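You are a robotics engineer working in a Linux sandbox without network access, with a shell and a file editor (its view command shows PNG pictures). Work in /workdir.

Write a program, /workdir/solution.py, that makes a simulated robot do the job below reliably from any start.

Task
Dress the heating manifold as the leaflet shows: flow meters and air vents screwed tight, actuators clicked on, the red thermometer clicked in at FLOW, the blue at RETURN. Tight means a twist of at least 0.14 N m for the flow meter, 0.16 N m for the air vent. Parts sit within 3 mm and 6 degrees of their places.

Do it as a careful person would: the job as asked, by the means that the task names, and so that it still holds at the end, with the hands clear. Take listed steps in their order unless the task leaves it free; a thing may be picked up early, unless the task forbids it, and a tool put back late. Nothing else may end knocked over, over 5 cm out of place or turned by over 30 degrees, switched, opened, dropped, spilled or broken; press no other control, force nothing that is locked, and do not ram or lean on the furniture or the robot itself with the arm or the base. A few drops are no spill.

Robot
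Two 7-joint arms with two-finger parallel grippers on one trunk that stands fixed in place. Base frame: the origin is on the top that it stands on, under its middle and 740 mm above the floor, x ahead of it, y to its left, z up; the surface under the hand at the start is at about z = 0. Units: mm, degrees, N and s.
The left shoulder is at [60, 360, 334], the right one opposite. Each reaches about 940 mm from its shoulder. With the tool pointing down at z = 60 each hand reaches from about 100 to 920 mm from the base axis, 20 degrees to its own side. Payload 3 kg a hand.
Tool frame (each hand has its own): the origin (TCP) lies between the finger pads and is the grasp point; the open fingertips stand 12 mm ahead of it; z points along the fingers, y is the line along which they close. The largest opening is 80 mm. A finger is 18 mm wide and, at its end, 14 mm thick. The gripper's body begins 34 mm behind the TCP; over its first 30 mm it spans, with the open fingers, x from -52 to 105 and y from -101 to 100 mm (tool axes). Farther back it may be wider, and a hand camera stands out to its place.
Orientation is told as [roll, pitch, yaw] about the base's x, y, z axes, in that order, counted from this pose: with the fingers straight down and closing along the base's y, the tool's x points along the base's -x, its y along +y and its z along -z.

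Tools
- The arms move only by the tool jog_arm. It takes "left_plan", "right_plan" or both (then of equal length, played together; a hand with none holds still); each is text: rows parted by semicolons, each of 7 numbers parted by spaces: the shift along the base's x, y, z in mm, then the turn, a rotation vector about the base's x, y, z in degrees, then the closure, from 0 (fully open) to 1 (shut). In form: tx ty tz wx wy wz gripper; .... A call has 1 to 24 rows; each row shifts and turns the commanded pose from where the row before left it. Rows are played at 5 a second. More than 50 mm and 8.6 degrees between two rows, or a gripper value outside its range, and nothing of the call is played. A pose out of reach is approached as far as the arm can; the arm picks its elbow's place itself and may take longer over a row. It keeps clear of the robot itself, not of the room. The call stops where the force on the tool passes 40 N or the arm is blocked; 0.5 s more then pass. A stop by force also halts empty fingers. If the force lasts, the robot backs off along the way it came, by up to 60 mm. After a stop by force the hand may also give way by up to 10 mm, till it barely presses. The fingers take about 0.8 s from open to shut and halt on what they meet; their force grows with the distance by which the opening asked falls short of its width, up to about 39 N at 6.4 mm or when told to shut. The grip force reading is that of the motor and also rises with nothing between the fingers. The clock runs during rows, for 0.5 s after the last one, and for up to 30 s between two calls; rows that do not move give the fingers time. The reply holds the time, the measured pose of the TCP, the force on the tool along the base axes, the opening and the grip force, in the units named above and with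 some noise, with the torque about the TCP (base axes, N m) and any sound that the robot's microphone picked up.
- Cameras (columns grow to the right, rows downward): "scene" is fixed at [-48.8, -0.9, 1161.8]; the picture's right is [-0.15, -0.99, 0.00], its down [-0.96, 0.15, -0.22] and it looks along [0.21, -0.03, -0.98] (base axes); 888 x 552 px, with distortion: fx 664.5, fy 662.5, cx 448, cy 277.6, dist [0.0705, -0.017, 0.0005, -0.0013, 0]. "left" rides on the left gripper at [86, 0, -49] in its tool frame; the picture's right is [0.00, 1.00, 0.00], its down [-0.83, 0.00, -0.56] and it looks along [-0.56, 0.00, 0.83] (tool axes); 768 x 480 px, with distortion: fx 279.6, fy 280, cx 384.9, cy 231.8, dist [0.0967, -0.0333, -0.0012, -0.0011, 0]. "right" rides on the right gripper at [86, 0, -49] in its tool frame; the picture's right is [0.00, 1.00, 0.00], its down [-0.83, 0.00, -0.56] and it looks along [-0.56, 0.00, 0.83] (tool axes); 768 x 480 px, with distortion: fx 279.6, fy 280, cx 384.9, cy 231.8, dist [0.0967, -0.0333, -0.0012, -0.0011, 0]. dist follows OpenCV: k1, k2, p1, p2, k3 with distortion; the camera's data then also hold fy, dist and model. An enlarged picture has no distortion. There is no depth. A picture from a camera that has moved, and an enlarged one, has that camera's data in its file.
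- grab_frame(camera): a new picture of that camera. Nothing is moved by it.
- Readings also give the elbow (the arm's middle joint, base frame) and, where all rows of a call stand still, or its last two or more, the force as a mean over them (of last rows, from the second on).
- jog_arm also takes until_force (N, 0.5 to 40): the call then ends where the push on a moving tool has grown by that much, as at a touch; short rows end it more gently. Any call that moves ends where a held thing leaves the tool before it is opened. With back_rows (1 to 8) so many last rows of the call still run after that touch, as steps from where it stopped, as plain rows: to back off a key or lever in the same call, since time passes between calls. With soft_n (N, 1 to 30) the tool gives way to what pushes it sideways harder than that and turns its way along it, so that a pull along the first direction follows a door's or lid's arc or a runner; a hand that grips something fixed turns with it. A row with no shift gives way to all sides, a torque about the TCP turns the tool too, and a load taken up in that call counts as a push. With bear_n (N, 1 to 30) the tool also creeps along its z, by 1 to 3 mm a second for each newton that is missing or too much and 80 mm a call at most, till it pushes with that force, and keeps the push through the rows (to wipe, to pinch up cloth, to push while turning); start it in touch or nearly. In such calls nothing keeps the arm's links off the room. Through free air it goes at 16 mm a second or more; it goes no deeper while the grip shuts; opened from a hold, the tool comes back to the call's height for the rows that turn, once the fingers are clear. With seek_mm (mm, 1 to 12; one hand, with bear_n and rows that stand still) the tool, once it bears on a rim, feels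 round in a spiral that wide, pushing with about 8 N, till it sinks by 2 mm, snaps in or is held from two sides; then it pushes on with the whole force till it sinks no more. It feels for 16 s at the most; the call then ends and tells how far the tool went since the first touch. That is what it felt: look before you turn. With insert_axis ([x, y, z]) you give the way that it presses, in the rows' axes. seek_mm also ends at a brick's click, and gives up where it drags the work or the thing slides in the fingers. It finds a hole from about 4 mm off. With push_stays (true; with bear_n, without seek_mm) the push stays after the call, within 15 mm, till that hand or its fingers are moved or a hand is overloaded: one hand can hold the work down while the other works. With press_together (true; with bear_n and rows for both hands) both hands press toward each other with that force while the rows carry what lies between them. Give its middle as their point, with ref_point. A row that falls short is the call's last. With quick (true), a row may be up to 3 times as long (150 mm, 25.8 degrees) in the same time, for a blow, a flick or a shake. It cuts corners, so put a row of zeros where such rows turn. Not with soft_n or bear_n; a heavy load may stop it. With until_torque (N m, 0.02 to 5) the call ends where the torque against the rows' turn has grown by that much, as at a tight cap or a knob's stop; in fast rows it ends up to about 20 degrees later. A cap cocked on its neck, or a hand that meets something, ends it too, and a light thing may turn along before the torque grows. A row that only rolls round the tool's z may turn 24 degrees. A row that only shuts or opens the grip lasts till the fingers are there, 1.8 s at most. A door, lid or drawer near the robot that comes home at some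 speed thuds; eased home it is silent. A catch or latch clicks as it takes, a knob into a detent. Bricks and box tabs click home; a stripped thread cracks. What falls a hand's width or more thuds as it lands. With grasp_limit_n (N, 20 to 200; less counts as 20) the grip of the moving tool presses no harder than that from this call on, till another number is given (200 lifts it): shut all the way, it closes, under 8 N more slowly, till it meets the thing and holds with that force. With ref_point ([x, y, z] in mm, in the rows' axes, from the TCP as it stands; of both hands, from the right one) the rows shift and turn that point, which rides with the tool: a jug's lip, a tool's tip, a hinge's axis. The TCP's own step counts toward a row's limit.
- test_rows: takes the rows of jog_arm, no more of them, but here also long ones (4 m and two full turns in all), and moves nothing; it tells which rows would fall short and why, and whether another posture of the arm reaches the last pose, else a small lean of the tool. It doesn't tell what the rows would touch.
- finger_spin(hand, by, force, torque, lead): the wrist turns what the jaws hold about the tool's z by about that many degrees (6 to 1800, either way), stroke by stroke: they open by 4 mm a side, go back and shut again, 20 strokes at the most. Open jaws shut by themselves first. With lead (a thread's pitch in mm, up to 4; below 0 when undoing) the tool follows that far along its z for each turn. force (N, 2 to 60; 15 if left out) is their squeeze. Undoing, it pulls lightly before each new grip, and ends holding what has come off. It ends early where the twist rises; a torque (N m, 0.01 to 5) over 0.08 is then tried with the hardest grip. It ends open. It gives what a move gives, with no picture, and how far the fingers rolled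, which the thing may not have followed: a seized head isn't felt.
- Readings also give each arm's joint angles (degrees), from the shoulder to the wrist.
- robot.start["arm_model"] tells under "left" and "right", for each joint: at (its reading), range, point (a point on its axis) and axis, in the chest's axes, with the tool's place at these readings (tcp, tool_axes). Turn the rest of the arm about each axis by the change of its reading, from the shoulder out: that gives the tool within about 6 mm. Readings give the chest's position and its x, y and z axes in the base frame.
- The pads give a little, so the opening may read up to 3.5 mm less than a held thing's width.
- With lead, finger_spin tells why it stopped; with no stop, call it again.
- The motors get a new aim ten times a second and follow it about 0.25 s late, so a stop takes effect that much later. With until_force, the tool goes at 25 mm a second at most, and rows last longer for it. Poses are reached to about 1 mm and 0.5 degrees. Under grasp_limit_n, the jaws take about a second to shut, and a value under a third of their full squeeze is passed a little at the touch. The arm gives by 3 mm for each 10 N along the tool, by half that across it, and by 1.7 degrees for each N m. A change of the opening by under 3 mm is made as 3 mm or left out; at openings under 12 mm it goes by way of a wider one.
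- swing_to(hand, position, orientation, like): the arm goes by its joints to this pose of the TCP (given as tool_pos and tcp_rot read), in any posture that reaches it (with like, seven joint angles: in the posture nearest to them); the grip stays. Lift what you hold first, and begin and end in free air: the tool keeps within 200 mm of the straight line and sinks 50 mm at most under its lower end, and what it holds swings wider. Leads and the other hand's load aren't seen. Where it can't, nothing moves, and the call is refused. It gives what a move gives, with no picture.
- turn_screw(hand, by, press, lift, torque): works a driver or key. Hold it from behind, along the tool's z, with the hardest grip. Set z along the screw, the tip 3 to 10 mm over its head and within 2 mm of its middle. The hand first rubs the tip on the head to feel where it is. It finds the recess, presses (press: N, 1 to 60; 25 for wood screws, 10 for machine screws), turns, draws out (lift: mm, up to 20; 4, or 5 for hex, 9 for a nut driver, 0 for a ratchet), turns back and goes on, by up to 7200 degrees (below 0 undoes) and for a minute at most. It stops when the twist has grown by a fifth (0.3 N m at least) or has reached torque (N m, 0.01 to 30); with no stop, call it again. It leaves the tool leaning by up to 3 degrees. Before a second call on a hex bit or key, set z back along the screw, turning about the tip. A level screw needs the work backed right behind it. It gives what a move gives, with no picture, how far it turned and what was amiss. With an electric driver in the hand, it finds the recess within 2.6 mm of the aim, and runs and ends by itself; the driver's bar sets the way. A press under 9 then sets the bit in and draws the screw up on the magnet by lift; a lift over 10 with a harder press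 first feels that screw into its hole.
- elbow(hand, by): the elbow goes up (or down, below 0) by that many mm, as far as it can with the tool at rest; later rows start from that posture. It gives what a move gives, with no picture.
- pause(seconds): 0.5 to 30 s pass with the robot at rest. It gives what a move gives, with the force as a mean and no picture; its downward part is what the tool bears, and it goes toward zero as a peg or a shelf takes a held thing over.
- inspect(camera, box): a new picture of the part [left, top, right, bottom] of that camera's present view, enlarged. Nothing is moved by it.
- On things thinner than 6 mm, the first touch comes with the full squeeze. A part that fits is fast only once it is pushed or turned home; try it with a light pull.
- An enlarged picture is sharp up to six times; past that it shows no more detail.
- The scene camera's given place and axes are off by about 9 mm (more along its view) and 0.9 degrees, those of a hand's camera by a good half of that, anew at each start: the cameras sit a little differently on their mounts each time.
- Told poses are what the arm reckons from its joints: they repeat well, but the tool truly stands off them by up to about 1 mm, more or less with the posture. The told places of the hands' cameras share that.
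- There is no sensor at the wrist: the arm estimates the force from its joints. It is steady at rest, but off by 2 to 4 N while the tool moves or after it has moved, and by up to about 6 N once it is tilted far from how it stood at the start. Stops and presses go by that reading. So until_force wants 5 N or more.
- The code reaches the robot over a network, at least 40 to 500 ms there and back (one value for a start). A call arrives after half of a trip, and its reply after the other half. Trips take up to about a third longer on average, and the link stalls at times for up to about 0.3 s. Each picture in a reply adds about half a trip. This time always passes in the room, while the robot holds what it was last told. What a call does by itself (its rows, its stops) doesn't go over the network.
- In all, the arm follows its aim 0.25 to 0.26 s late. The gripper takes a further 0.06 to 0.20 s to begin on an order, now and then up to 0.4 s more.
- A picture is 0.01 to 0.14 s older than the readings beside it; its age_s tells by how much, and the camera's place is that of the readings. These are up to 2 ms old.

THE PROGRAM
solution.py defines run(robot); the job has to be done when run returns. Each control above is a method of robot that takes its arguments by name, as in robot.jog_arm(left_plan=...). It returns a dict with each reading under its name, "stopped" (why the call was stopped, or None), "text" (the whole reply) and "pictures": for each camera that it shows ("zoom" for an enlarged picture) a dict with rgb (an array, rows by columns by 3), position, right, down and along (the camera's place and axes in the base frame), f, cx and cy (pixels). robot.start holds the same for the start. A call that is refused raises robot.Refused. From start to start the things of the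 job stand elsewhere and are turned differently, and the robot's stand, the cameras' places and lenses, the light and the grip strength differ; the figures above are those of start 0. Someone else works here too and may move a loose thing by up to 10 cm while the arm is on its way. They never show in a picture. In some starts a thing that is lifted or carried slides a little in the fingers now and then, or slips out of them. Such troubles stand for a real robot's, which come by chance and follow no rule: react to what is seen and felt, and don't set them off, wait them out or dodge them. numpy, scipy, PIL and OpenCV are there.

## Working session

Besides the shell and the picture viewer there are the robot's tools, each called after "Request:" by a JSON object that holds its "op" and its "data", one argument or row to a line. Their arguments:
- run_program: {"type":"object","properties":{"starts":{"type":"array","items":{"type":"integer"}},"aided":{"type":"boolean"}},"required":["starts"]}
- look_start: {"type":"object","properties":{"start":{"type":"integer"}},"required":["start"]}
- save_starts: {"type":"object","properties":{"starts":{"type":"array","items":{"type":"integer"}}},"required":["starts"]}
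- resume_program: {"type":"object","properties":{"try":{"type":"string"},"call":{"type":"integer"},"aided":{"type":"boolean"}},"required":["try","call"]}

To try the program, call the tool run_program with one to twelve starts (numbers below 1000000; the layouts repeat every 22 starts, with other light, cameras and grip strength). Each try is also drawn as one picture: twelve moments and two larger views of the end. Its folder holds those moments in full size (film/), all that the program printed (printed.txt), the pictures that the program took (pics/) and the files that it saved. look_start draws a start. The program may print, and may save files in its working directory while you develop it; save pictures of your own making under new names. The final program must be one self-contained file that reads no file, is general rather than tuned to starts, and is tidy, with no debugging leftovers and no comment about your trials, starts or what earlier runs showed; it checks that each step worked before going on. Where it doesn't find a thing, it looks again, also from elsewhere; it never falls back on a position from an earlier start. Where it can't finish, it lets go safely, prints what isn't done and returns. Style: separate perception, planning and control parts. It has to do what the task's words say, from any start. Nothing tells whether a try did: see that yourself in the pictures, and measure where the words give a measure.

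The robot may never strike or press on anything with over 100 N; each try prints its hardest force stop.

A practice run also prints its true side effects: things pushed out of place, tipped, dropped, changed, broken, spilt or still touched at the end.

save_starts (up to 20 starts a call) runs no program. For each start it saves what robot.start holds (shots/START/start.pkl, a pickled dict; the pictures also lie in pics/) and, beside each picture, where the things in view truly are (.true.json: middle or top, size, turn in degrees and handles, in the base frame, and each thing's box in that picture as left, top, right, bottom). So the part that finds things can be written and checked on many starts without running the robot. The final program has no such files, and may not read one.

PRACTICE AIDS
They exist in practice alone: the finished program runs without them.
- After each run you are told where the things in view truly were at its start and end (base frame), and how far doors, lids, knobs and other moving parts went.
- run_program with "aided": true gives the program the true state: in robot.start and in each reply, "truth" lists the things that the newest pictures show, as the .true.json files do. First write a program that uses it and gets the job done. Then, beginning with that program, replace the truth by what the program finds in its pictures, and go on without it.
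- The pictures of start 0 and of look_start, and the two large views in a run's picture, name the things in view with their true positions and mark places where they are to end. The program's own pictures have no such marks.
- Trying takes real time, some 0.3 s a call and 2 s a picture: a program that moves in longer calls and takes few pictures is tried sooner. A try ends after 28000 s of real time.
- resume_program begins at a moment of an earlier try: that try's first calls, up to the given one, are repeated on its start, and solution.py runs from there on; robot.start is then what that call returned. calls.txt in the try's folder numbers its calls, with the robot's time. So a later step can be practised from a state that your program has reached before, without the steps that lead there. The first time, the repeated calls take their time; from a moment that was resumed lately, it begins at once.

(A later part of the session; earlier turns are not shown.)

```bash
cd /workdir && wc -l src/*.py && cat src/00_head.py src/10_shapes.py
```

```text
   177 src/00_head.py
   226 src/10_shapes.py
   265 src/20_view.py
   175 src/30_find.py
    84 src/40_chain.py
   221 src/45_world.py
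   482 src/50_plan.py
   187 src/60_arm.py
   157 src/70_crew.py
   297 src/75_handling.py
    83 src/80_job.py
  2354 total
"""Dresses a floor heating manifold with two arms, in the order of its leaflet.

Sections: geometry, what the things look like, perception, planning, control, the job.
Lengths are in mm and angles in degrees, in the robot's base frame unless a name says otherwise.
"""
import copy
import itertools
import re
from dataclasses import dataclass, replace
from functools import cache, cached_property

import cv2
import numpy as np
from scipy.optimize import least_squares
from scipy.spatial.transform import Rotation

# ======================================================================================
# Geometry
# ======================================================================================

EX, EY, UP = np.eye(3)
HANDS = ("left", "right")
TOOL_DOWN = np.diag([-1.0, 1.0, -1.0])


def unit(v):
    v = np.asarray(v, float)
    return v / np.maximum(np.linalg.norm(v, axis=-1, keepdims=True), 1e-12)


def turn(vector):
    """Rotation matrix of a rotation vector."""
    return cv2.Rodrigues(np.radians(np.asarray(vector, float)))[0]


def turns(axis, angles):
    """Rotation matrices about one axis, one for each angle."""
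    cross, angles = np.cross(np.eye(3), axis), np.radians(angles)[:, None, None]
    return np.eye(3) + np.sin(angles) * cross + (1 - np.cos(angles)) * (cross @ cross)


def angle_about(axis, a, b):
    """The angle by which a has to turn about an axis to face the way of b."""
    return np.degrees(np.arctan2(np.cross(a, b) @ axis, np.sum(a * b, -1) - (a @ axis) * (b @ axis)))


def turn_vector(matrix):
    return np.degrees(Rotation.from_matrix(matrix).as_rotvec())


def angle_between(a, b):
    return float(np.degrees(np.arccos(np.clip(unit(a) @ unit(b), -1, 1))))


def turn_onto(a, b):
    """The shortest rotation that takes direction a to direction b."""
    return turn(unit(np.cross(a, b)) * angle_between(a, b))


def direction(heading, tilt=90.0):
    """Unit vector that leans by tilt from the vertical toward heading."""
    h, t = np.radians([heading, tilt])
    return np.array([np.sin(t) * np.cos(h), np.sin(t) * np.sin(h), np.cos(t)])


def heading_of(v):
    return float(np.degrees(np.arctan2(v[1], v[0])))


def ramp(x, low, high):
    """0 at low, 1 at high and linear between them."""
    return np.clip((x - low) / (high - low), 0, 1)


def grid(*axes):
    """All combinations of the given values, one to a row."""
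    return np.stack(np.meshgrid(*axes, indexing="ij"), -1).reshape(-1, len(axes)).astype(float)


def span(half, step):
    return np.linspace(-half, half, 2 * int(np.ceil(half / step)) + 1)


class Pose:
    """A rigid placement. The z axis of a part runs from its foot to its top."""

    def __init__(self, p, R=np.eye(3)):
        self.p, self.R = np.array(p, float), np.array(R, float)

    @classmethod
    def along(cls, p, axis):
        side = unit(np.cross(EY if abs(axis[1]) < 0.9 else EX, axis))
        return cls(p, np.column_stack([side, np.cross(axis, side), axis]))

    @property
    def axis(self):
        return self.R[:, 2]

    def at(self, height):
        return self.p + height * self.axis

    def __call__(self, points):
        return np.asarray(points, float) @ self.R.T + self.p

    def local(self, points):
        return (np.asarray(points, float) - self.p) @ self.R

    def __mul__(self, other):
        return Pose(self(other.p), self.R @ other.R)

    def inverse(self):
        return Pose(-self.p @ self.R, self.R.T)

    def shifted(self, by):
        return Pose(self.p + by, self.R)

    def turned(self, R, about):
        return Pose(about + R @ (self.p - about), R @ self.R)

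    def offset_to(self, other):
        """The shift and the rotation vector that lead to another pose."""
        return np.r_[other.p - self.p, turn_vector(other.R @ self.R.T)]

    def is_near(self, other, distance, angle):
        return np.linalg.norm(other.p - self.p) < distance and np.linalg.norm(self.offset_to(other)[3:]) < angle


class Solid:
    """A box, or a cylinder round its z axis, given by its middle and its half sizes."""

    def __init__(self, pose, half, cylinder=False):
        self.pose, self.half, self.cylinder = pose, np.array(half, float), cylinder

    @classmethod
    def box(cls, x, y, z):
        low, high = np.transpose([x, y, z])
        return cls(Pose((low + high) / 2), (high - low) / 2)

    @classmethod
    def rod(cls, a, b, radius):
        a, b = np.array(a, float), np.array(b, float)
        return cls(Pose.along((a + b) / 2, unit(b - a)), [radius, radius, np.linalg.norm(b - a) / 2], True)

    def moved(self, pose):
        return Solid(pose * self.pose, self.half, self.cylinder)

    def distance(self, points):
        """How far each point lies outside; negative inside."""
        x, y, z = np.abs(self.pose.local(points)).T
        if self.cylinder:
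            over = np.array([np.hypot(x, y) - self.half[0], z - self.half[2]])
        else:
            over = np.array([x, y, z]) - self.half[:, None]
        return np.sqrt(np.sum(np.maximum(over, 0) ** 2, 0)) + np.minimum(over.max(0), 0)

    def surface(self, spacing):
        points = grid(*(span(half, spacing) for half in self.half))
        scale = np.abs(points) / self.half
        if self.cylinder:
            points[:, :2] = unit(points[:, :2]) * self.half[0] * scale[:, :2].max(1, keepdims=True)
        return self.pose(points[scale.max(1) > 0.999])

    def first_hit(self, origin, rays):
        """How far along each ray the solid begins; infinite where the ray misses it."""
        start, rays = self.pose.local(origin), rays @ self.pose.R + 1e-9
        ends = (np.array([-self.half, self.half])[:, None] - start) / rays
        enter, leave = ends.min(0), ends.max(0)
        if self.cylinder:
            flat = np.sum(rays[:, :2] ** 2, 1)
            middle = -(rays[:, :2] @ start[:2]) / flat
            chord = middle ** 2 + (self.half[0] ** 2 - start[:2] @ start[:2]) / flat
            chord = np.sign(chord) * np.sqrt(np.abs(chord))
            enter[:, :2], leave[:, :2] = (middle - chord)[:, None], (middle + chord)[:, None]
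        enter, leave = enter.max(1), leave.min(1)
        return np.where((enter < leave) & (leave > 0), enter, np.inf)


# ======================================================================================
# What the things look like
# ======================================================================================

BRASS, RED, BLUE, PALE, PLAIN = range(5)


class Lathe:
    """A solid of revolution. Its outline lists (radius, height, colour of the face that follows),
    from the underside outward, up the wall and inward across the top."""

    CELL = 0.2

    def __init__(self, outline):
        self.rh = np.array([corner[:2] for corner in outline], float)
        self.colours = np.array([corner[2] for corner in outline])
        self.radius, self.height = self.rh.max(0)
        self.core = np.zeros((int(self.height / self.CELL) + 8, int(self.radius / self.CELL) + 8), np.uint8)
        cv2.fillPoly(self.core, [np.int32(np.round(self.rh / self.CELL + [0, 3]))], 1)
        self.core = cv2.erode(self.core, np.ones((3, 3), np.uint8))
        self.step = np.roll(self.rh, -1, 0) - self.rh
        self.length = np.linalg.norm(self.step, axis=1)
        self.normal = unit(self.step[:, ::-1] * [1, -1])

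    def middle(self, pose):
        return pose.at(self.height / 2)

    def _in_sight(self, points, eye):
        """Which points the solid itself does not hide; all in its own frame."""
        reach = np.arange(0.8, np.hypot(self.height, 2 * self.radius), 1.3)
        probe = points[:, None] + unit(eye - points)[:, None] * reach[:, None]
        col = np.clip(np.hypot(probe[..., 0], probe[..., 1]) / self.CELL + 0.5, 0, self.core.shape[1] - 1)
        row = np.clip(probe[..., 2] / self.CELL + 3.5, 0, self.core.shape[0] - 1)
        return ~self.core[row.astype(int), col.astype(int)].any(1)

    @staticmethod
    def _points(r, h, phi):
        return np.stack(np.broadcast_arrays(r * np.cos(phi), r * np.sin(phi), h), -1).reshape(-1, 3)

    def edges(self, pose, eye, spacing):
        """Points and tangents of the rims and the silhouette that are seen from eye."""
        eye = pose.local(eye)
        toward, away = np.arctan2(eye[1], eye[0]), max(np.hypot(*eye[:2]), 1e-6)
        points, tangents = [], []
        for (r, h), (dr, dh), (nr, nh), length in zip(self.rh, self.step, self.normal, self.length):
            if r > 0:
                count = max(8, int(2 * np.pi * r / spacing))
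                phi = toward + 2 * np.pi * np.arange(count) / count
                points.append(self._points(r, h, phi))
                tangents.append(self._points(1.0, 0.0, phi + np.pi / 2))
            grazing = (nr * r - nh * (eye[2] - h)) / (nr * away) if nr > 0.1 else 2
            if abs(grazing) < 1 and r + dr > 0:
                count = max(1, int(length / spacing))
                t = (np.arange(count) + 0.5) / count
                for phi in toward + np.arccos(grazing) * np.array([1, -1]):
                    points.append(self._points(r + t * dr, h + t * dh, phi))
                    tangents.append(self._points(np.full(count, dr / length), dh / length, phi))
        points, tangents = np.vstack(points), np.vstack(tangents)
        seen = self._in_sight(points, eye)
        return pose(points[seen]), tangents[seen] @ pose.R.T

    def skin(self, pose, eye, spacing):
        """Points on the coloured faces that are seen from eye, their colours and their apparent areas."""
        eye = pose.local(eye)
        points, colours, areas = [], [], []
        for (r, h), (dr, dh), (nr, nh), length, colour in zip(self.rh, self.step, self.normal, self.length,
                                                              self.colours):
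            if colour == PLAIN or r + dr / 2 <= 0:
                continue
            rows, count = max(1, int(length / spacing)), max(8, int(2 * np.pi * (r + dr / 2) / spacing))
            t, phi = grid((np.arange(rows) + 0.5) / rows, 2 * np.pi * np.arange(count) / count).T
            face = self._points(r + t * dr, h + t * dh, phi)
            facing = np.sum(self._points(nr, nh, phi) * unit(eye - face), 1)
            front = facing > 0.25
            points.append(face[front])
            colours.append(np.full(front.sum(), colour))
            areas.append((facing * length / rows * 2 * np.pi * (r + t * dr) / count)[front])
        points = np.vstack(points)
        seen = self._in_sight(points, eye)
        return pose(points[seen]), np.concatenate(colours)[seen], np.concatenate(areas)[seen]


class Kind(Lathe):
    """One sort of part. Besides standing on its foot it may rest with its axis at the given tilts, the likeliest first.
    It is searched for by its mark: a colour and the height at which there is most of it."""

    def __init__(self, name, count, outline, hull, mark, tilts):
        super().__init__(outline)
        self.name, self.count, self.mark, self.tilts = name, count, mark, tilts
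        self.solids = [Solid.rod(low * UP, high * UP, radius) for radius, low, high in hull]

    def resting(self, place, heading=0.0, tilt=0.0):
        """The pose with the middle of the part over a place, and its lowest point at the level of that place."""
        axis = direction(heading, tilt)
        foot = np.array(place, float) - axis * self.height / 2
        foot[2] = place[2] + np.max(self.rh @ [np.hypot(*axis[:2]), -axis[2]])
        return Pose.along(foot, axis)

    def settled(self, tilt):
        """The tilt at which the part comes to rest when it is let go at a tilt."""
        return min((0.0, *self.tilts), key=lambda rest: abs(rest - tilt))


def thermometer(name, colour):
    return Kind(name, 1, [(0, 0, PLAIN), (4, 0, PALE), (4, 18, colour), (20, 18, colour), (20, 30.5, colour),
                          (18.5, 32, colour), (16.5, 32, PALE), (0, 32, PLAIN)],
                hull=[(4, 0, 18), (20, 18, 32)], mark=(colour, 28), tilts=(48.4, 90.0, 180.0))


METER = Kind("flow meter", 4, [(0, 12, PLAIN), (8.5, 12, PLAIN), (8.5, 0, BRASS), (12, 0, BRASS), (12, 20, BRASS),
                               (10, 22, BRASS), (8, 22, PALE), (8, 34.7, PLAIN), (8, 38, PALE), (8, 54, PALE),
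                               (6, 56, PALE), (0, 56, PLAIN)],
             hull=[(12, 0, 22), (8, 22, 56)], mark=(BRASS, 11), tilts=(96.7,))
VENT = Kind("air vent", 2, [(0, 12, PLAIN), (9, 12, PLAIN), (9, 0, BRASS), (13.5, 0, BRASS), (13.5, 14, BRASS),
                            (16, 16.3, BRASS), (16, 42, BRASS), (13, 46, BRASS), (5, 46, PLAIN), (5, 54, PLAIN),
                            (0, 54, PLAIN)],
            hull=[(16, 0, 46), (5, 46, 54)], mark=(BRASS, 24), tilts=(90.0,))
COLLAR = Kind("locking collar", 4, [(12.6, 0, PLAIN), (17, 0, RED), (17, 16, RED), (13.8, 16, RED), (12.6, 14.8, RED)],
              hull=[(17, 0, 16)], mark=(RED, 12), tilts=(90.0,))
RING = Kind("adapter ring", 4, [(12.4, 0, PLAIN), (16.5, 0, PALE), (16.5, 11, PALE), (13.4, 11, PALE),
                                (12.4, 10, PALE)],
            hull=[(16.5, 0, 11)], mark=(PALE, 8), tilts=(90.0,))
ACTUATOR = Kind("actuator", 4, [(0, 19, PLAIN), (17, 19, PLAIN), (17, 1.5, PLAIN), (18.5, 0, PALE), (20.5, 0, PALE),
                                (20.5, 46, PALE), (18, 50, PALE), (10.3, 50, BLUE), (10.3, 53, BLUE), (0, 53, PLAIN)],
                hull=[(20.5, 0, 50), (10, 50, 53)], mark=(PALE, 25), tilts=(90.0, 180.0))
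DIALS = RED_DIAL, BLUE_DIAL = thermometer("red thermometer", RED), thermometer("blue thermometer", BLUE)
KINDS = (METER, VENT, COLLAR, RED_DIAL, BLUE_DIAL, RING, ACTUATOR)


def stud(radius, height, chamfer):
    return Lathe([(0, 0, PLAIN), (radius, 0, BRASS), (radius, height - chamfer, BRASS),
                  (radius - chamfer, height, BRASS), (0, height, PLAIN)])


class Manifold:
    """The manifold and what stands with it, in a frame on the table under the first RETURN valve."""

    BAR, FLOW, RETURN = 66.5, 90.0, 0.0
    BOARD, RACK = Solid.box((-41, 131), (-255, 110), (-50, 10)), Solid.box((164, 194), (-42, 62), (-50, 24))
    CIRCUITS, VENT_END, WELL_END = (0.0, -50.0, -100.0, -150.0), -215.0, 69.0
    METER_STUD, VENT_STUD, VALVE = stud(7.75, 10.4, 1), stud(8.5, 10.4, 1), stud(12, 12.5, 1.5)
    WELL = Lathe([(4.4, 0, PLAIN), (9, 0, BRASS), (9, 19.6, BRASS), (5.85, 19.6, PLAIN), (4.4, 18.2, PLAIN)])
    MIDDLE = np.array([45.0, -70.0, BAR])

    def __init__(self, pose):
        self.pose = pose

    def on_bar(self, bar, y, height=0.0):
        return self.pose * Pose([bar, y, self.BAR + height])

    @property
    def fittings(self):
        """The turned brass fittings on the bars, each with its pose."""
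        rows = [(self.METER_STUD, self.FLOW, y) for y in self.CIRCUITS]
        rows += [(self.VALVE, self.RETURN, y) for y in self.CIRCUITS]
        for bar in (self.FLOW, self.RETURN):
            rows += [(self.VENT_STUD, bar, self.VENT_END), (self.WELL, bar, self.WELL_END)]
        return [(shape, self.on_bar(bar, y)) for shape, bar, y in rows]

    @cached_property
    def bars(self):
        """The bars and their ball valves, with the room under them."""
        return [solid.moved(self.pose) for bar in (self.FLOW, self.RETURN)
                for solid in (Solid.box((bar - 16, bar + 16), (-233, 101), (10, self.BAR)),
                              Solid.box((bar - 19, bar + 19), (40, 101), (10, self.BAR - 2)))]

    @cached_property
    def solids(self):
        """Bars, brackets, board, the thermometers' rack, the two walls of the corner and the next workplace."""
        brackets = [Solid.box((-24, 114), (y - 8, y + 8), (10, 34)) for y in (32, -182)]
        bounds = [Solid.box((451, 900), (-900, 1500), (-50, 2000)), Solid.box((-900, 900), (-1200, -671), (-50, 2000)),
                  Solid.box((-400, 460), (790, 1500), (-50, 300))]
        return self.bars + [solid.moved(self.pose) for solid in (*brackets, self.BOARD, self.RACK, *bounds)]

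    def ground(self, point):
        """The place under a point where a part would rest: on the board, in a hole of the rack or on the table."""
        local = self.pose.local([[*point[:2], 0]])
        level = 10.0 if self.BOARD.distance(local)[0] < 0 else 6.0 if self.RACK.distance(local)[0] < 0 else 0.0
        return np.array([*point[:2], level])

    def on_table(self, points):
        """Which points lie over the table between the robot's stand and the walls."""
        x, y, _ = np.moveaxis(self.pose.local(points), -1, 0)
        return (points[..., 0] > -20) & (x < 456) & (y > -676) & (y < 780)


class Leaflet:
    """The sloping sheet and its props, in a frame at the middle of its foot with z up the slope."""

    width, height = 420.0, 308.0
    USUAL = Pose([234, -44, 0], turn(30 * EY))
    SHEET = Solid.box((-2, 6), (-width / 2 - 5, width / 2 + 5), (-10, height + 4))
    PROPS = Solid.box((0, 150), (-width / 2 + 75, width / 2 - 75), (-90, height))
    ANYWHERE = Solid.box((-20, 150), (-365, 365), (-90, height + 15))
    FOOT, RULES = grid([0], span(width / 2 - 10, 15), [0]), grid([0], [-201, 0, 201], np.arange(15, 90, 8))


# The gripper in its tool frame, and the robot's own stand in the base frame.
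HAND_CAMERA = Pose([86, 0, -49], np.column_stack([EY, unit([-0.827, 0, -0.562]), unit([-0.562, 0, 0.827])]))
HAND = [Solid.box((-21, 21), (-101, 101), (-108, -34)), Solid.box((-52, -21), (-23, 23), (-82, -45)),
        Solid.box((-13, 13), (-13, 13), (-25, 2)).moved(HAND_CAMERA),
        Solid.box((21, 87), (-13, 13), (-108, -64)), Solid.rod([0, 0, -108], [0, 0, -210], 50)]
STAND = [Solid.rod([0, 0, -50], [0, 0, 60], 48), Solid.box((-60, 65), (-24, 24), (60, 130)),
         Solid.rod([0, 0, 130], [0, 0, 1300], 30),
         *(solid.moved(Pose([60, y, 0])) for y in (360, -360)
           for solid in (Solid.box((-155, 28), (-95, 95), (-50, 20)), Solid.box((-155, 0), (-75, 75), (0, 130)),
                         Solid.rod(-50 * UP, 70 * UP, 74), Solid.rod(70 * UP, 400 * UP, 64)))]
# Balls that cover an arm from the elbow to the hand: a joint, the way from its point along its own axis and along
# the next one (after the last, the tool's y), and a radius. The forearm ends in a blade that stands out to one side.
ARM = np.array([(2, -60, 0, 60), (3, -57, 0, 58), (3, 0, 0, 58), (3, 57, 0, 58), (4, -324, 0, 58), (4, -275, 0, 60),
                (4, -220, 0, 58), (4, -145, 12, 52), (4, -70, 8, 54), (4, 0, 0, 55), (4, -180, 48, 45), (4, -125, 70, 46),
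                (4, -65, 82, 46), (4, 0, 80, 53), (4, 0, 40, 56), (6, -141, 0, 52), (6, -107, 0, 50),
                (6, -25, 55, 32), (6, -25, -55, 32)])
# The room into which the robot does not let an elbow go, and that round the arms' bases which it bars to a hand.
TRUNK = Solid.rod(200 * UP, 1300 * UP, 76)
KEEP_OUT = [Solid.rod([60, y, -50], [60, y, top], radius) for y in (360, -360) for top, radius in ((95, 101), (440, 95))]


def fingers(opening):
    half = opening / 2
    return [Solid.box((-x, x), sorted((side * half, side * (half + thick))), z)
            for side in (1, -1)
            for x, thick, z in ((9, 15, (-6, 12)), (10, 18, (-14, -6)), (10, 22, (-23, -14)), (11, 27, (-34, -23)))]
```

```bash
cd /workdir && cat src/40_chain.py src/45_world.py
```

```text
# ======================================================================================
# Planning
# ======================================================================================


class Chain:
    """Kinematics of one arm. The first three axes meet in the shoulder, the fifth and sixth in the wrist."""

    MARGIN = 4.0
    EASE = np.array([20, 20, 20, 8, 20, 15, 20])

    def __init__(self, model, chest):
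        self.zero = np.array(model["at"], float)
        self.low, self.high = np.array(model["range"], float).T + [[self.MARGIN], [-self.MARGIN]]
        self.points = chest(model["point"])
        self.axes = unit(np.array(model["axis"]) @ chest.R.T)
        self.tool = chest * Pose(model["tcp"], Rotation.from_matrix(np.transpose(model["tool_axes"])).as_matrix())
        self.shoulder = self.points[0]
        self.neutral = np.array([10.0, -25.0, 0.0, 135.0, 0.0, 80.0, 0.0])

    def skeleton(self, q):
        """The tool's pose, and each joint's point and axis. The arms are mirror images, and so are these axes."""
        R, shift, points, axes = np.eye(3), np.zeros(3), np.empty((7, 3)), np.empty((7, 3))
        for i, change in enumerate(q - self.zero):
            points[i], axes[i] = R @ self.points[i] + shift, R @ self.axes[i]
            R = R @ turn(self.axes[i] * change)
            shift = points[i] - R @ self.points[i]
        return Pose(shift, R) * self.tool, points, axes * np.sign(self.axes[0] @ UP)

    def forward(self, q):
        return self.skeleton(q)[0]

    def _pair(self, i, a, b, branch):
        """Turns of joints i and i + 1 that together take a to b."""
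        u, v = self.axes[i], self.axes[i + 1]
        rest = np.sum(a * a, -1) - (b @ u) ** 2 - (a @ v) ** 2
        between = np.outer(b @ u, u) + np.outer(a @ v, v) + np.outer(branch * np.sqrt(rest), np.cross(u, v))
        return angle_about(u, between, b), angle_about(v, a, between)

    def _postures(self, target, rolls):
        """All postures that reach a pose of the tool with the last joint at one of the given angles."""
        shoulder, elbow, wrist, flange = self.points[[0, 3, 4, 6]]
        roll, hand_branch, arm_branch = grid(rolls, [1, -1], [1, -1]).T
        change = np.zeros((7, len(roll)))
        change[6] = roll - self.zero[6]
        motion = target * self.tool.inverse()
        R = motion.R @ turns(self.axes[6], -change[6])
        upper, lower, reach = shoulder - elbow, wrist - elbow, shoulder - motion(flange) - R @ (wrist - flange)
        with np.errstate(invalid="ignore"):
            cosine = (upper @ upper + lower @ lower - np.sum(reach * reach, 1)) / 2
            opening = np.degrees(np.arccos(cosine / np.linalg.norm(upper) / np.linalg.norm(lower)))
            change[3] = angle_about(self.axes[3], lower, upper) - opening
            unbend = turns(self.axes[3], -change[3])
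            change[4:6] = self._pair(4, np.einsum("nij,ni->nj", R, reach), unbend @ upper - lower, hand_branch)
            R = R @ turns(self.axes[5], -change[5]) @ turns(self.axes[4], -change[4]) @ unbend
            change[0:2] = self._pair(0, np.tile(self.axes[2], (len(R), 1)), R @ self.axes[2], arm_branch)
            twist = turns(self.axes[1], -change[1]) @ turns(self.axes[0], -change[0]) @ R
            change[2] = angle_about(self.axes[2], self.axes[1], twist @ self.axes[1])
            middle = (self.low + self.high) / 2
            q = (self.zero + change.T - middle + 180) % 360 - 180 + middle
            return q[np.all((q >= self.low) & (q <= self.high), 1)]

    def awkwardness(self, q):
        """Grows with the elbow's swing to the side and its nearness to the trunk, with the wrist's twist
        and with the nearness of a joint's limit."""
        first, second, third = map(turns, self.axes[:3], np.atleast_2d(q - self.zero).T)
        elbow = self.shoulder + first @ second @ third @ (self.points[3] - self.shoulder)
        crowded = ramp(TRUNK.distance(elbow), 110, 50).reshape(q.shape[:-1])
        tight = ramp(np.minimum(q - self.low, self.high - q), self.EASE, 0)
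        swing = np.abs(q[..., 2]) * ramp(np.abs(q[..., 1]), -1, 10)
        return swing / 60 + 2 * crowded + np.abs(q[..., 4]) / 200 + np.sum(tight ** 2, -1)

    def solve(self, target, near=None):
        """The easiest posture for a pose of the tool, or the one nearest to a given posture; None if out of reach."""
        rolls = np.arange(self.low[6], self.high[6], 3) if near is None else near[6] + span(45, 3)
        for _ in range(2):
            found = self._postures(target, rolls)
            if not len(found):
                return None
            q = found[np.argmin(self.awkwardness(found) if near is None else np.sum((found - near) ** 2, 1))]
            rolls = q[6] + span(3, 0.125)
        return q


@dataclass(eq=False)
class Part:
    """A part lies loose, is perched on its seat without being home, or is seated. A jammed one would not screw down."""

    kind: Kind
    pose: Pose
    seated: bool = False
    perched: bool = False
    jammed: bool = False

    @property
    def solids(self):
        return [solid.moved(self.pose) for solid in self.kind.solids]

    @property
    def middle(self):
        return self.kind.middle(self.pose)


HAND_POINTS = np.vstack([solid.surface(11) for solid in HAND])


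@cache
def finger_points(opening):
    return np.vstack([solid.surface(7) for solid in fingers(opening)])


def hand_points(opening):
    return np.vstack([HAND_POINTS, finger_points(opening)])


def load_points(kind, pose):
    return pose(np.vstack([solid.surface(7) for solid in kind.solids]))


class Obstacles:
    """A set of solids, and how far points keep from them."""

    FAR = 60.0

    def __init__(self, solids):
        self.solids = solids
        self.p, self.R = (np.array([getattr(solid.pose, name) for solid in solids]) for name in "pR")
        self.half = np.array([solid.half for solid in solids])

    def gap(self, points, radii=0.0, far=FAR):
        """The least distance between the solids and balls round the points, up to far."""
        low, high = points.min(0), points.max(0)
        middle = np.einsum("ij,ijk->ik", (low + high) / 2 - self.p, self.R)
        outside = np.abs(middle) - self.half - (high - low) / 2 @ np.abs(self.R)
        bounds, least = np.linalg.norm(np.maximum(outside, 0), axis=1) - np.max(radii), far
        for i in np.argsort(bounds):
            if bounds[i] >= least or least < 0:
                break
            least = min(least, np.min(self.solids[i].distance(points) - radii))
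        return least


class World:
    """Everything that is known to be on the table, and where the arms are."""

    def __init__(self, chains):
        self.chains, self.joints = chains, {}
        self.manifold, self.leaflet, self.parts = None, None, []
        self.surveyed = False
        self.barred = {side: [] for side in HANDS}

    def furniture(self):
        if self.manifold is None:
            return list(STAND)
        leaflet = [solid.moved(self.leaflet) for solid in (Leaflet.SHEET, Leaflet.PROPS)] if self.leaflet else []
        return STAND + self.manifold.solids + leaflet

    def unknown(self):
        """Room that has to stay free until it has been looked at."""
        if self.surveyed:
            return []
        low = Solid.box((-200, 900), (-900, 900), (-50, 90))
        if self.manifold is None:
            return [low, Solid.box((590, 900), (-900, 900), (0, 280)), Solid.box((-200, 900), (-900, -520), (0, 2000))]
        return [low, Leaflet.ANYWHERE.moved(self.manifold.pose * Leaflet.USUAL)]

    def parked(self, side):
        """A folded posture high above the arm's own base, with the hand's flat side toward the wall."""
        return np.array([-5.0 if side == "left" else 5.0, -45.0, 0.0, 100.0, 0.0, 55.0, -90.0])

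    def arm_solids(self, side, parked=False):
        joints = self.parked(side) if parked else self.joints[side]
        tool, points, _ = self.chains[side].skeleton(joints)
        links = [Solid.rod(a - 50 * unit(b - a), b + 50 * unit(b - a), radius)
                 for a, b, radius in ((points[0], points[3], 90), (points[3], points[4], 80))]
        pivot = 130 * direction(joints[0] + 90)
        return links + [Solid.rod(points[0] - pivot, points[0] + pivot, 65), Solid.rod(tool.at(12), tool.at(-270), 115)]

    def things(self, but=()):
        """The solids of all that stands on the table."""
        fittings = self.manifold.fittings if self.manifold else []
        return (self.furniture() + [Solid.rod(pose.p, pose.at(shape.height), shape.radius) for shape, pose in fittings]
                + [solid for part in self.parts if part not in but for solid in part.solids])

    def obstacles(self, side):
        """What one arm has to keep clear of."""
        return self.things() + self.unknown() + self.arm_solids(other(side))

    def loose(self, kind):
        return [part for part in self.parts if part.kind is kind and not part.seated]

    def missing(self):
        """The kinds of which not all parts have been found."""
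        return [kind for kind in KINDS if sum(part.kind is kind for part in self.parts) < kind.count]


def other(side):
    return HANDS[1 - HANDS.index(side)]


def arm_gap(chain, q, obstacles):
    """How far the elbow, the forearm and the wrist keep from the table, the robot's trunk and the obstacles."""
    tool, points, axes = chain.skeleton(q)
    joint, axes, radii = ARM[:, 0], np.vstack([axes, tool.R[:, 1]]), ARM[:, 3]
    balls = points[joint] + ARM[:, 1:2] * axes[joint] + ARM[:, 2:3] * axes[joint + 1]
    trunk = TRUNK.distance(points[3] + np.outer([0, 1 / 6, 1 / 3], points[4] - points[3])).min() - 78
    return min(obstacles.gap(balls, radii), np.min(balls[:, 2] - radii), trunk)


class Router:
    """Finds ways for one arm through free air, as postures that are joined by straight lines in joint space."""

    GAP = 15.0

    def __init__(self, world, side, body, shunned=()):
        self.chain, self.body, self.shunned = world.chains[side], body, shunned
        self.for_arm, self.for_hand = Obstacles(world.obstacles(side)), Obstacles(world.obstacles(side) + KEEP_OUT)

    def gap(self, q):
        if any(np.linalg.norm(q - posture) < 14 for posture in self.shunned):
            return -np.inf
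        points = self.chain.forward(q)(self.body)
        return min(self.for_hand.gap(points), points[:, 2].min(), arm_gap(self.chain, q, self.for_arm))

    def _leg(self, a, b):
        """Postures along a straight leg, closer together where it passes near something; None if it is blocked."""
        count = int(np.abs(b - a).max() / 4) + 2
        line = np.linspace(a, b, count)
        ends = [min(self.GAP, self.gap(q)) - 2 for q in (a, b)]
        stops, last, least = [], a, np.inf
        for i, q in enumerate(line[1:], 1):
            gap = self.gap(q)
            if gap < min(self.GAP, ends[0] + 2 * i, ends[1] + 2 * (count - 1 - i)):
                return None
            least = min(least, gap)
            if i == count - 1 or np.abs(q - last)[:6].max() > (60 if least >= Obstacles.FAR else 25):
                stops.append(q)
                last, least = q, np.inf
        return stops

    def _raised(self, q, height):
        """A posture like q with the tool at a height, and drawn in toward the arm's easy reach."""
        tool, shoulder = self.chain.forward(q), self.chain.shoulder
        out = (tool.p - shoulder) * [1, 1, 0]
        reach = np.linalg.norm(out)
        pull = unit(out) * (np.clip(reach, 400, 480) - reach) * ramp(height, 200, 320)
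        return self.chain.solve(tool.shifted(pull + max(0.0, height - tool.p[2]) * UP), q)

    def _simple_ways(self, start, goal):
        ways = [[]]
        for height in (200, 280, 380):
            first, last = self._raised(start, height), self._raised(goal, height)
            ways += [[first], [last], [first, last]]
        ways += [[*way[:1], self.chain.neutral, *way[1:]] for way in ways[::3]]
        return (way for way in ways if all(q is not None and self.gap(q) >= self.GAP for q in way))

    def _explored_ways(self, start, goal):
        """Grows a tree of free legs from either end until the two meet."""
        random, trees = np.random.default_rng(0), ([[start]], [[goal]])
        for i in range(600):
            own, far = trees[i % 2], trees[1 - i % 2]
            aim = random.choice([start, goal, self.chain.neutral]) + random.normal(0, [35, 25, 20, 25, 50, 35, 50])
            path = min(own, key=lambda path: np.linalg.norm(path[-1] - aim))
            q = np.clip(path[-1] + 40 * unit(aim - path[-1]), self.chain.low, self.chain.high)
            if self.gap(q) > self.GAP and self._leg(path[-1], q):
                own.append([*path, q])
                meeting = min(far, key=lambda path: np.linalg.norm(path[-1] - q))
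                if self._leg(q, meeting[-1]):
                    way = [*path[1:], q, *meeting[:0:-1]]
                    yield way[::-1] if i % 2 else way

    def route(self, start, goal):
        for way in itertools.chain(self._simple_ways(start, goal), self._explored_ways(start, goal)):
            stops = []
            for a, b in itertools.pairwise([start, *way, goal]):
                leg = self._leg(a, b)
                if leg is None:
                    break
                stops += leg
            else:
                return stops
        return None


def camera_over(target, distance, heading, lean):
    """The tool's pose with which its camera looks at a point, leaning from straight down toward a heading."""
    R = turn(heading * UP) @ turn((angle_between(HAND_CAMERA.axis, UP) - lean) * EY) @ TOOL_DOWN
    return Pose(target - R @ HAND_CAMERA.at(distance), R)


def vantages(world, side, target, distance, heading, lean, body):
    """Postures from which a hand camera sees a point, the nearest to the wanted view first."""
    router, found = Router(world, side, body), []
    for swing, tip, back in grid([0, 30, -30, 60, -60, 90, -90], [0, 12, 25], [1, 1.25]):
        tool = camera_over(target, distance * back, heading + swing, lean + tip)
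        found.append((abs(swing) / 60 + tip / 20 + (back - 1) * 3, tool))
    for _, tool in sorted(found, key=lambda entry: entry[0]):
        q = router.chain.solve(tool)
        if q is None or router.chain.awkwardness(q) > 1 or router.gap(q) < 35:
            continue
        if min(solid.first_hit(tool(HAND_CAMERA.p), (target - tool(HAND_CAMERA.p))[None])[0]
               for solid in world.furniture()) > 0.9:
            yield q
```

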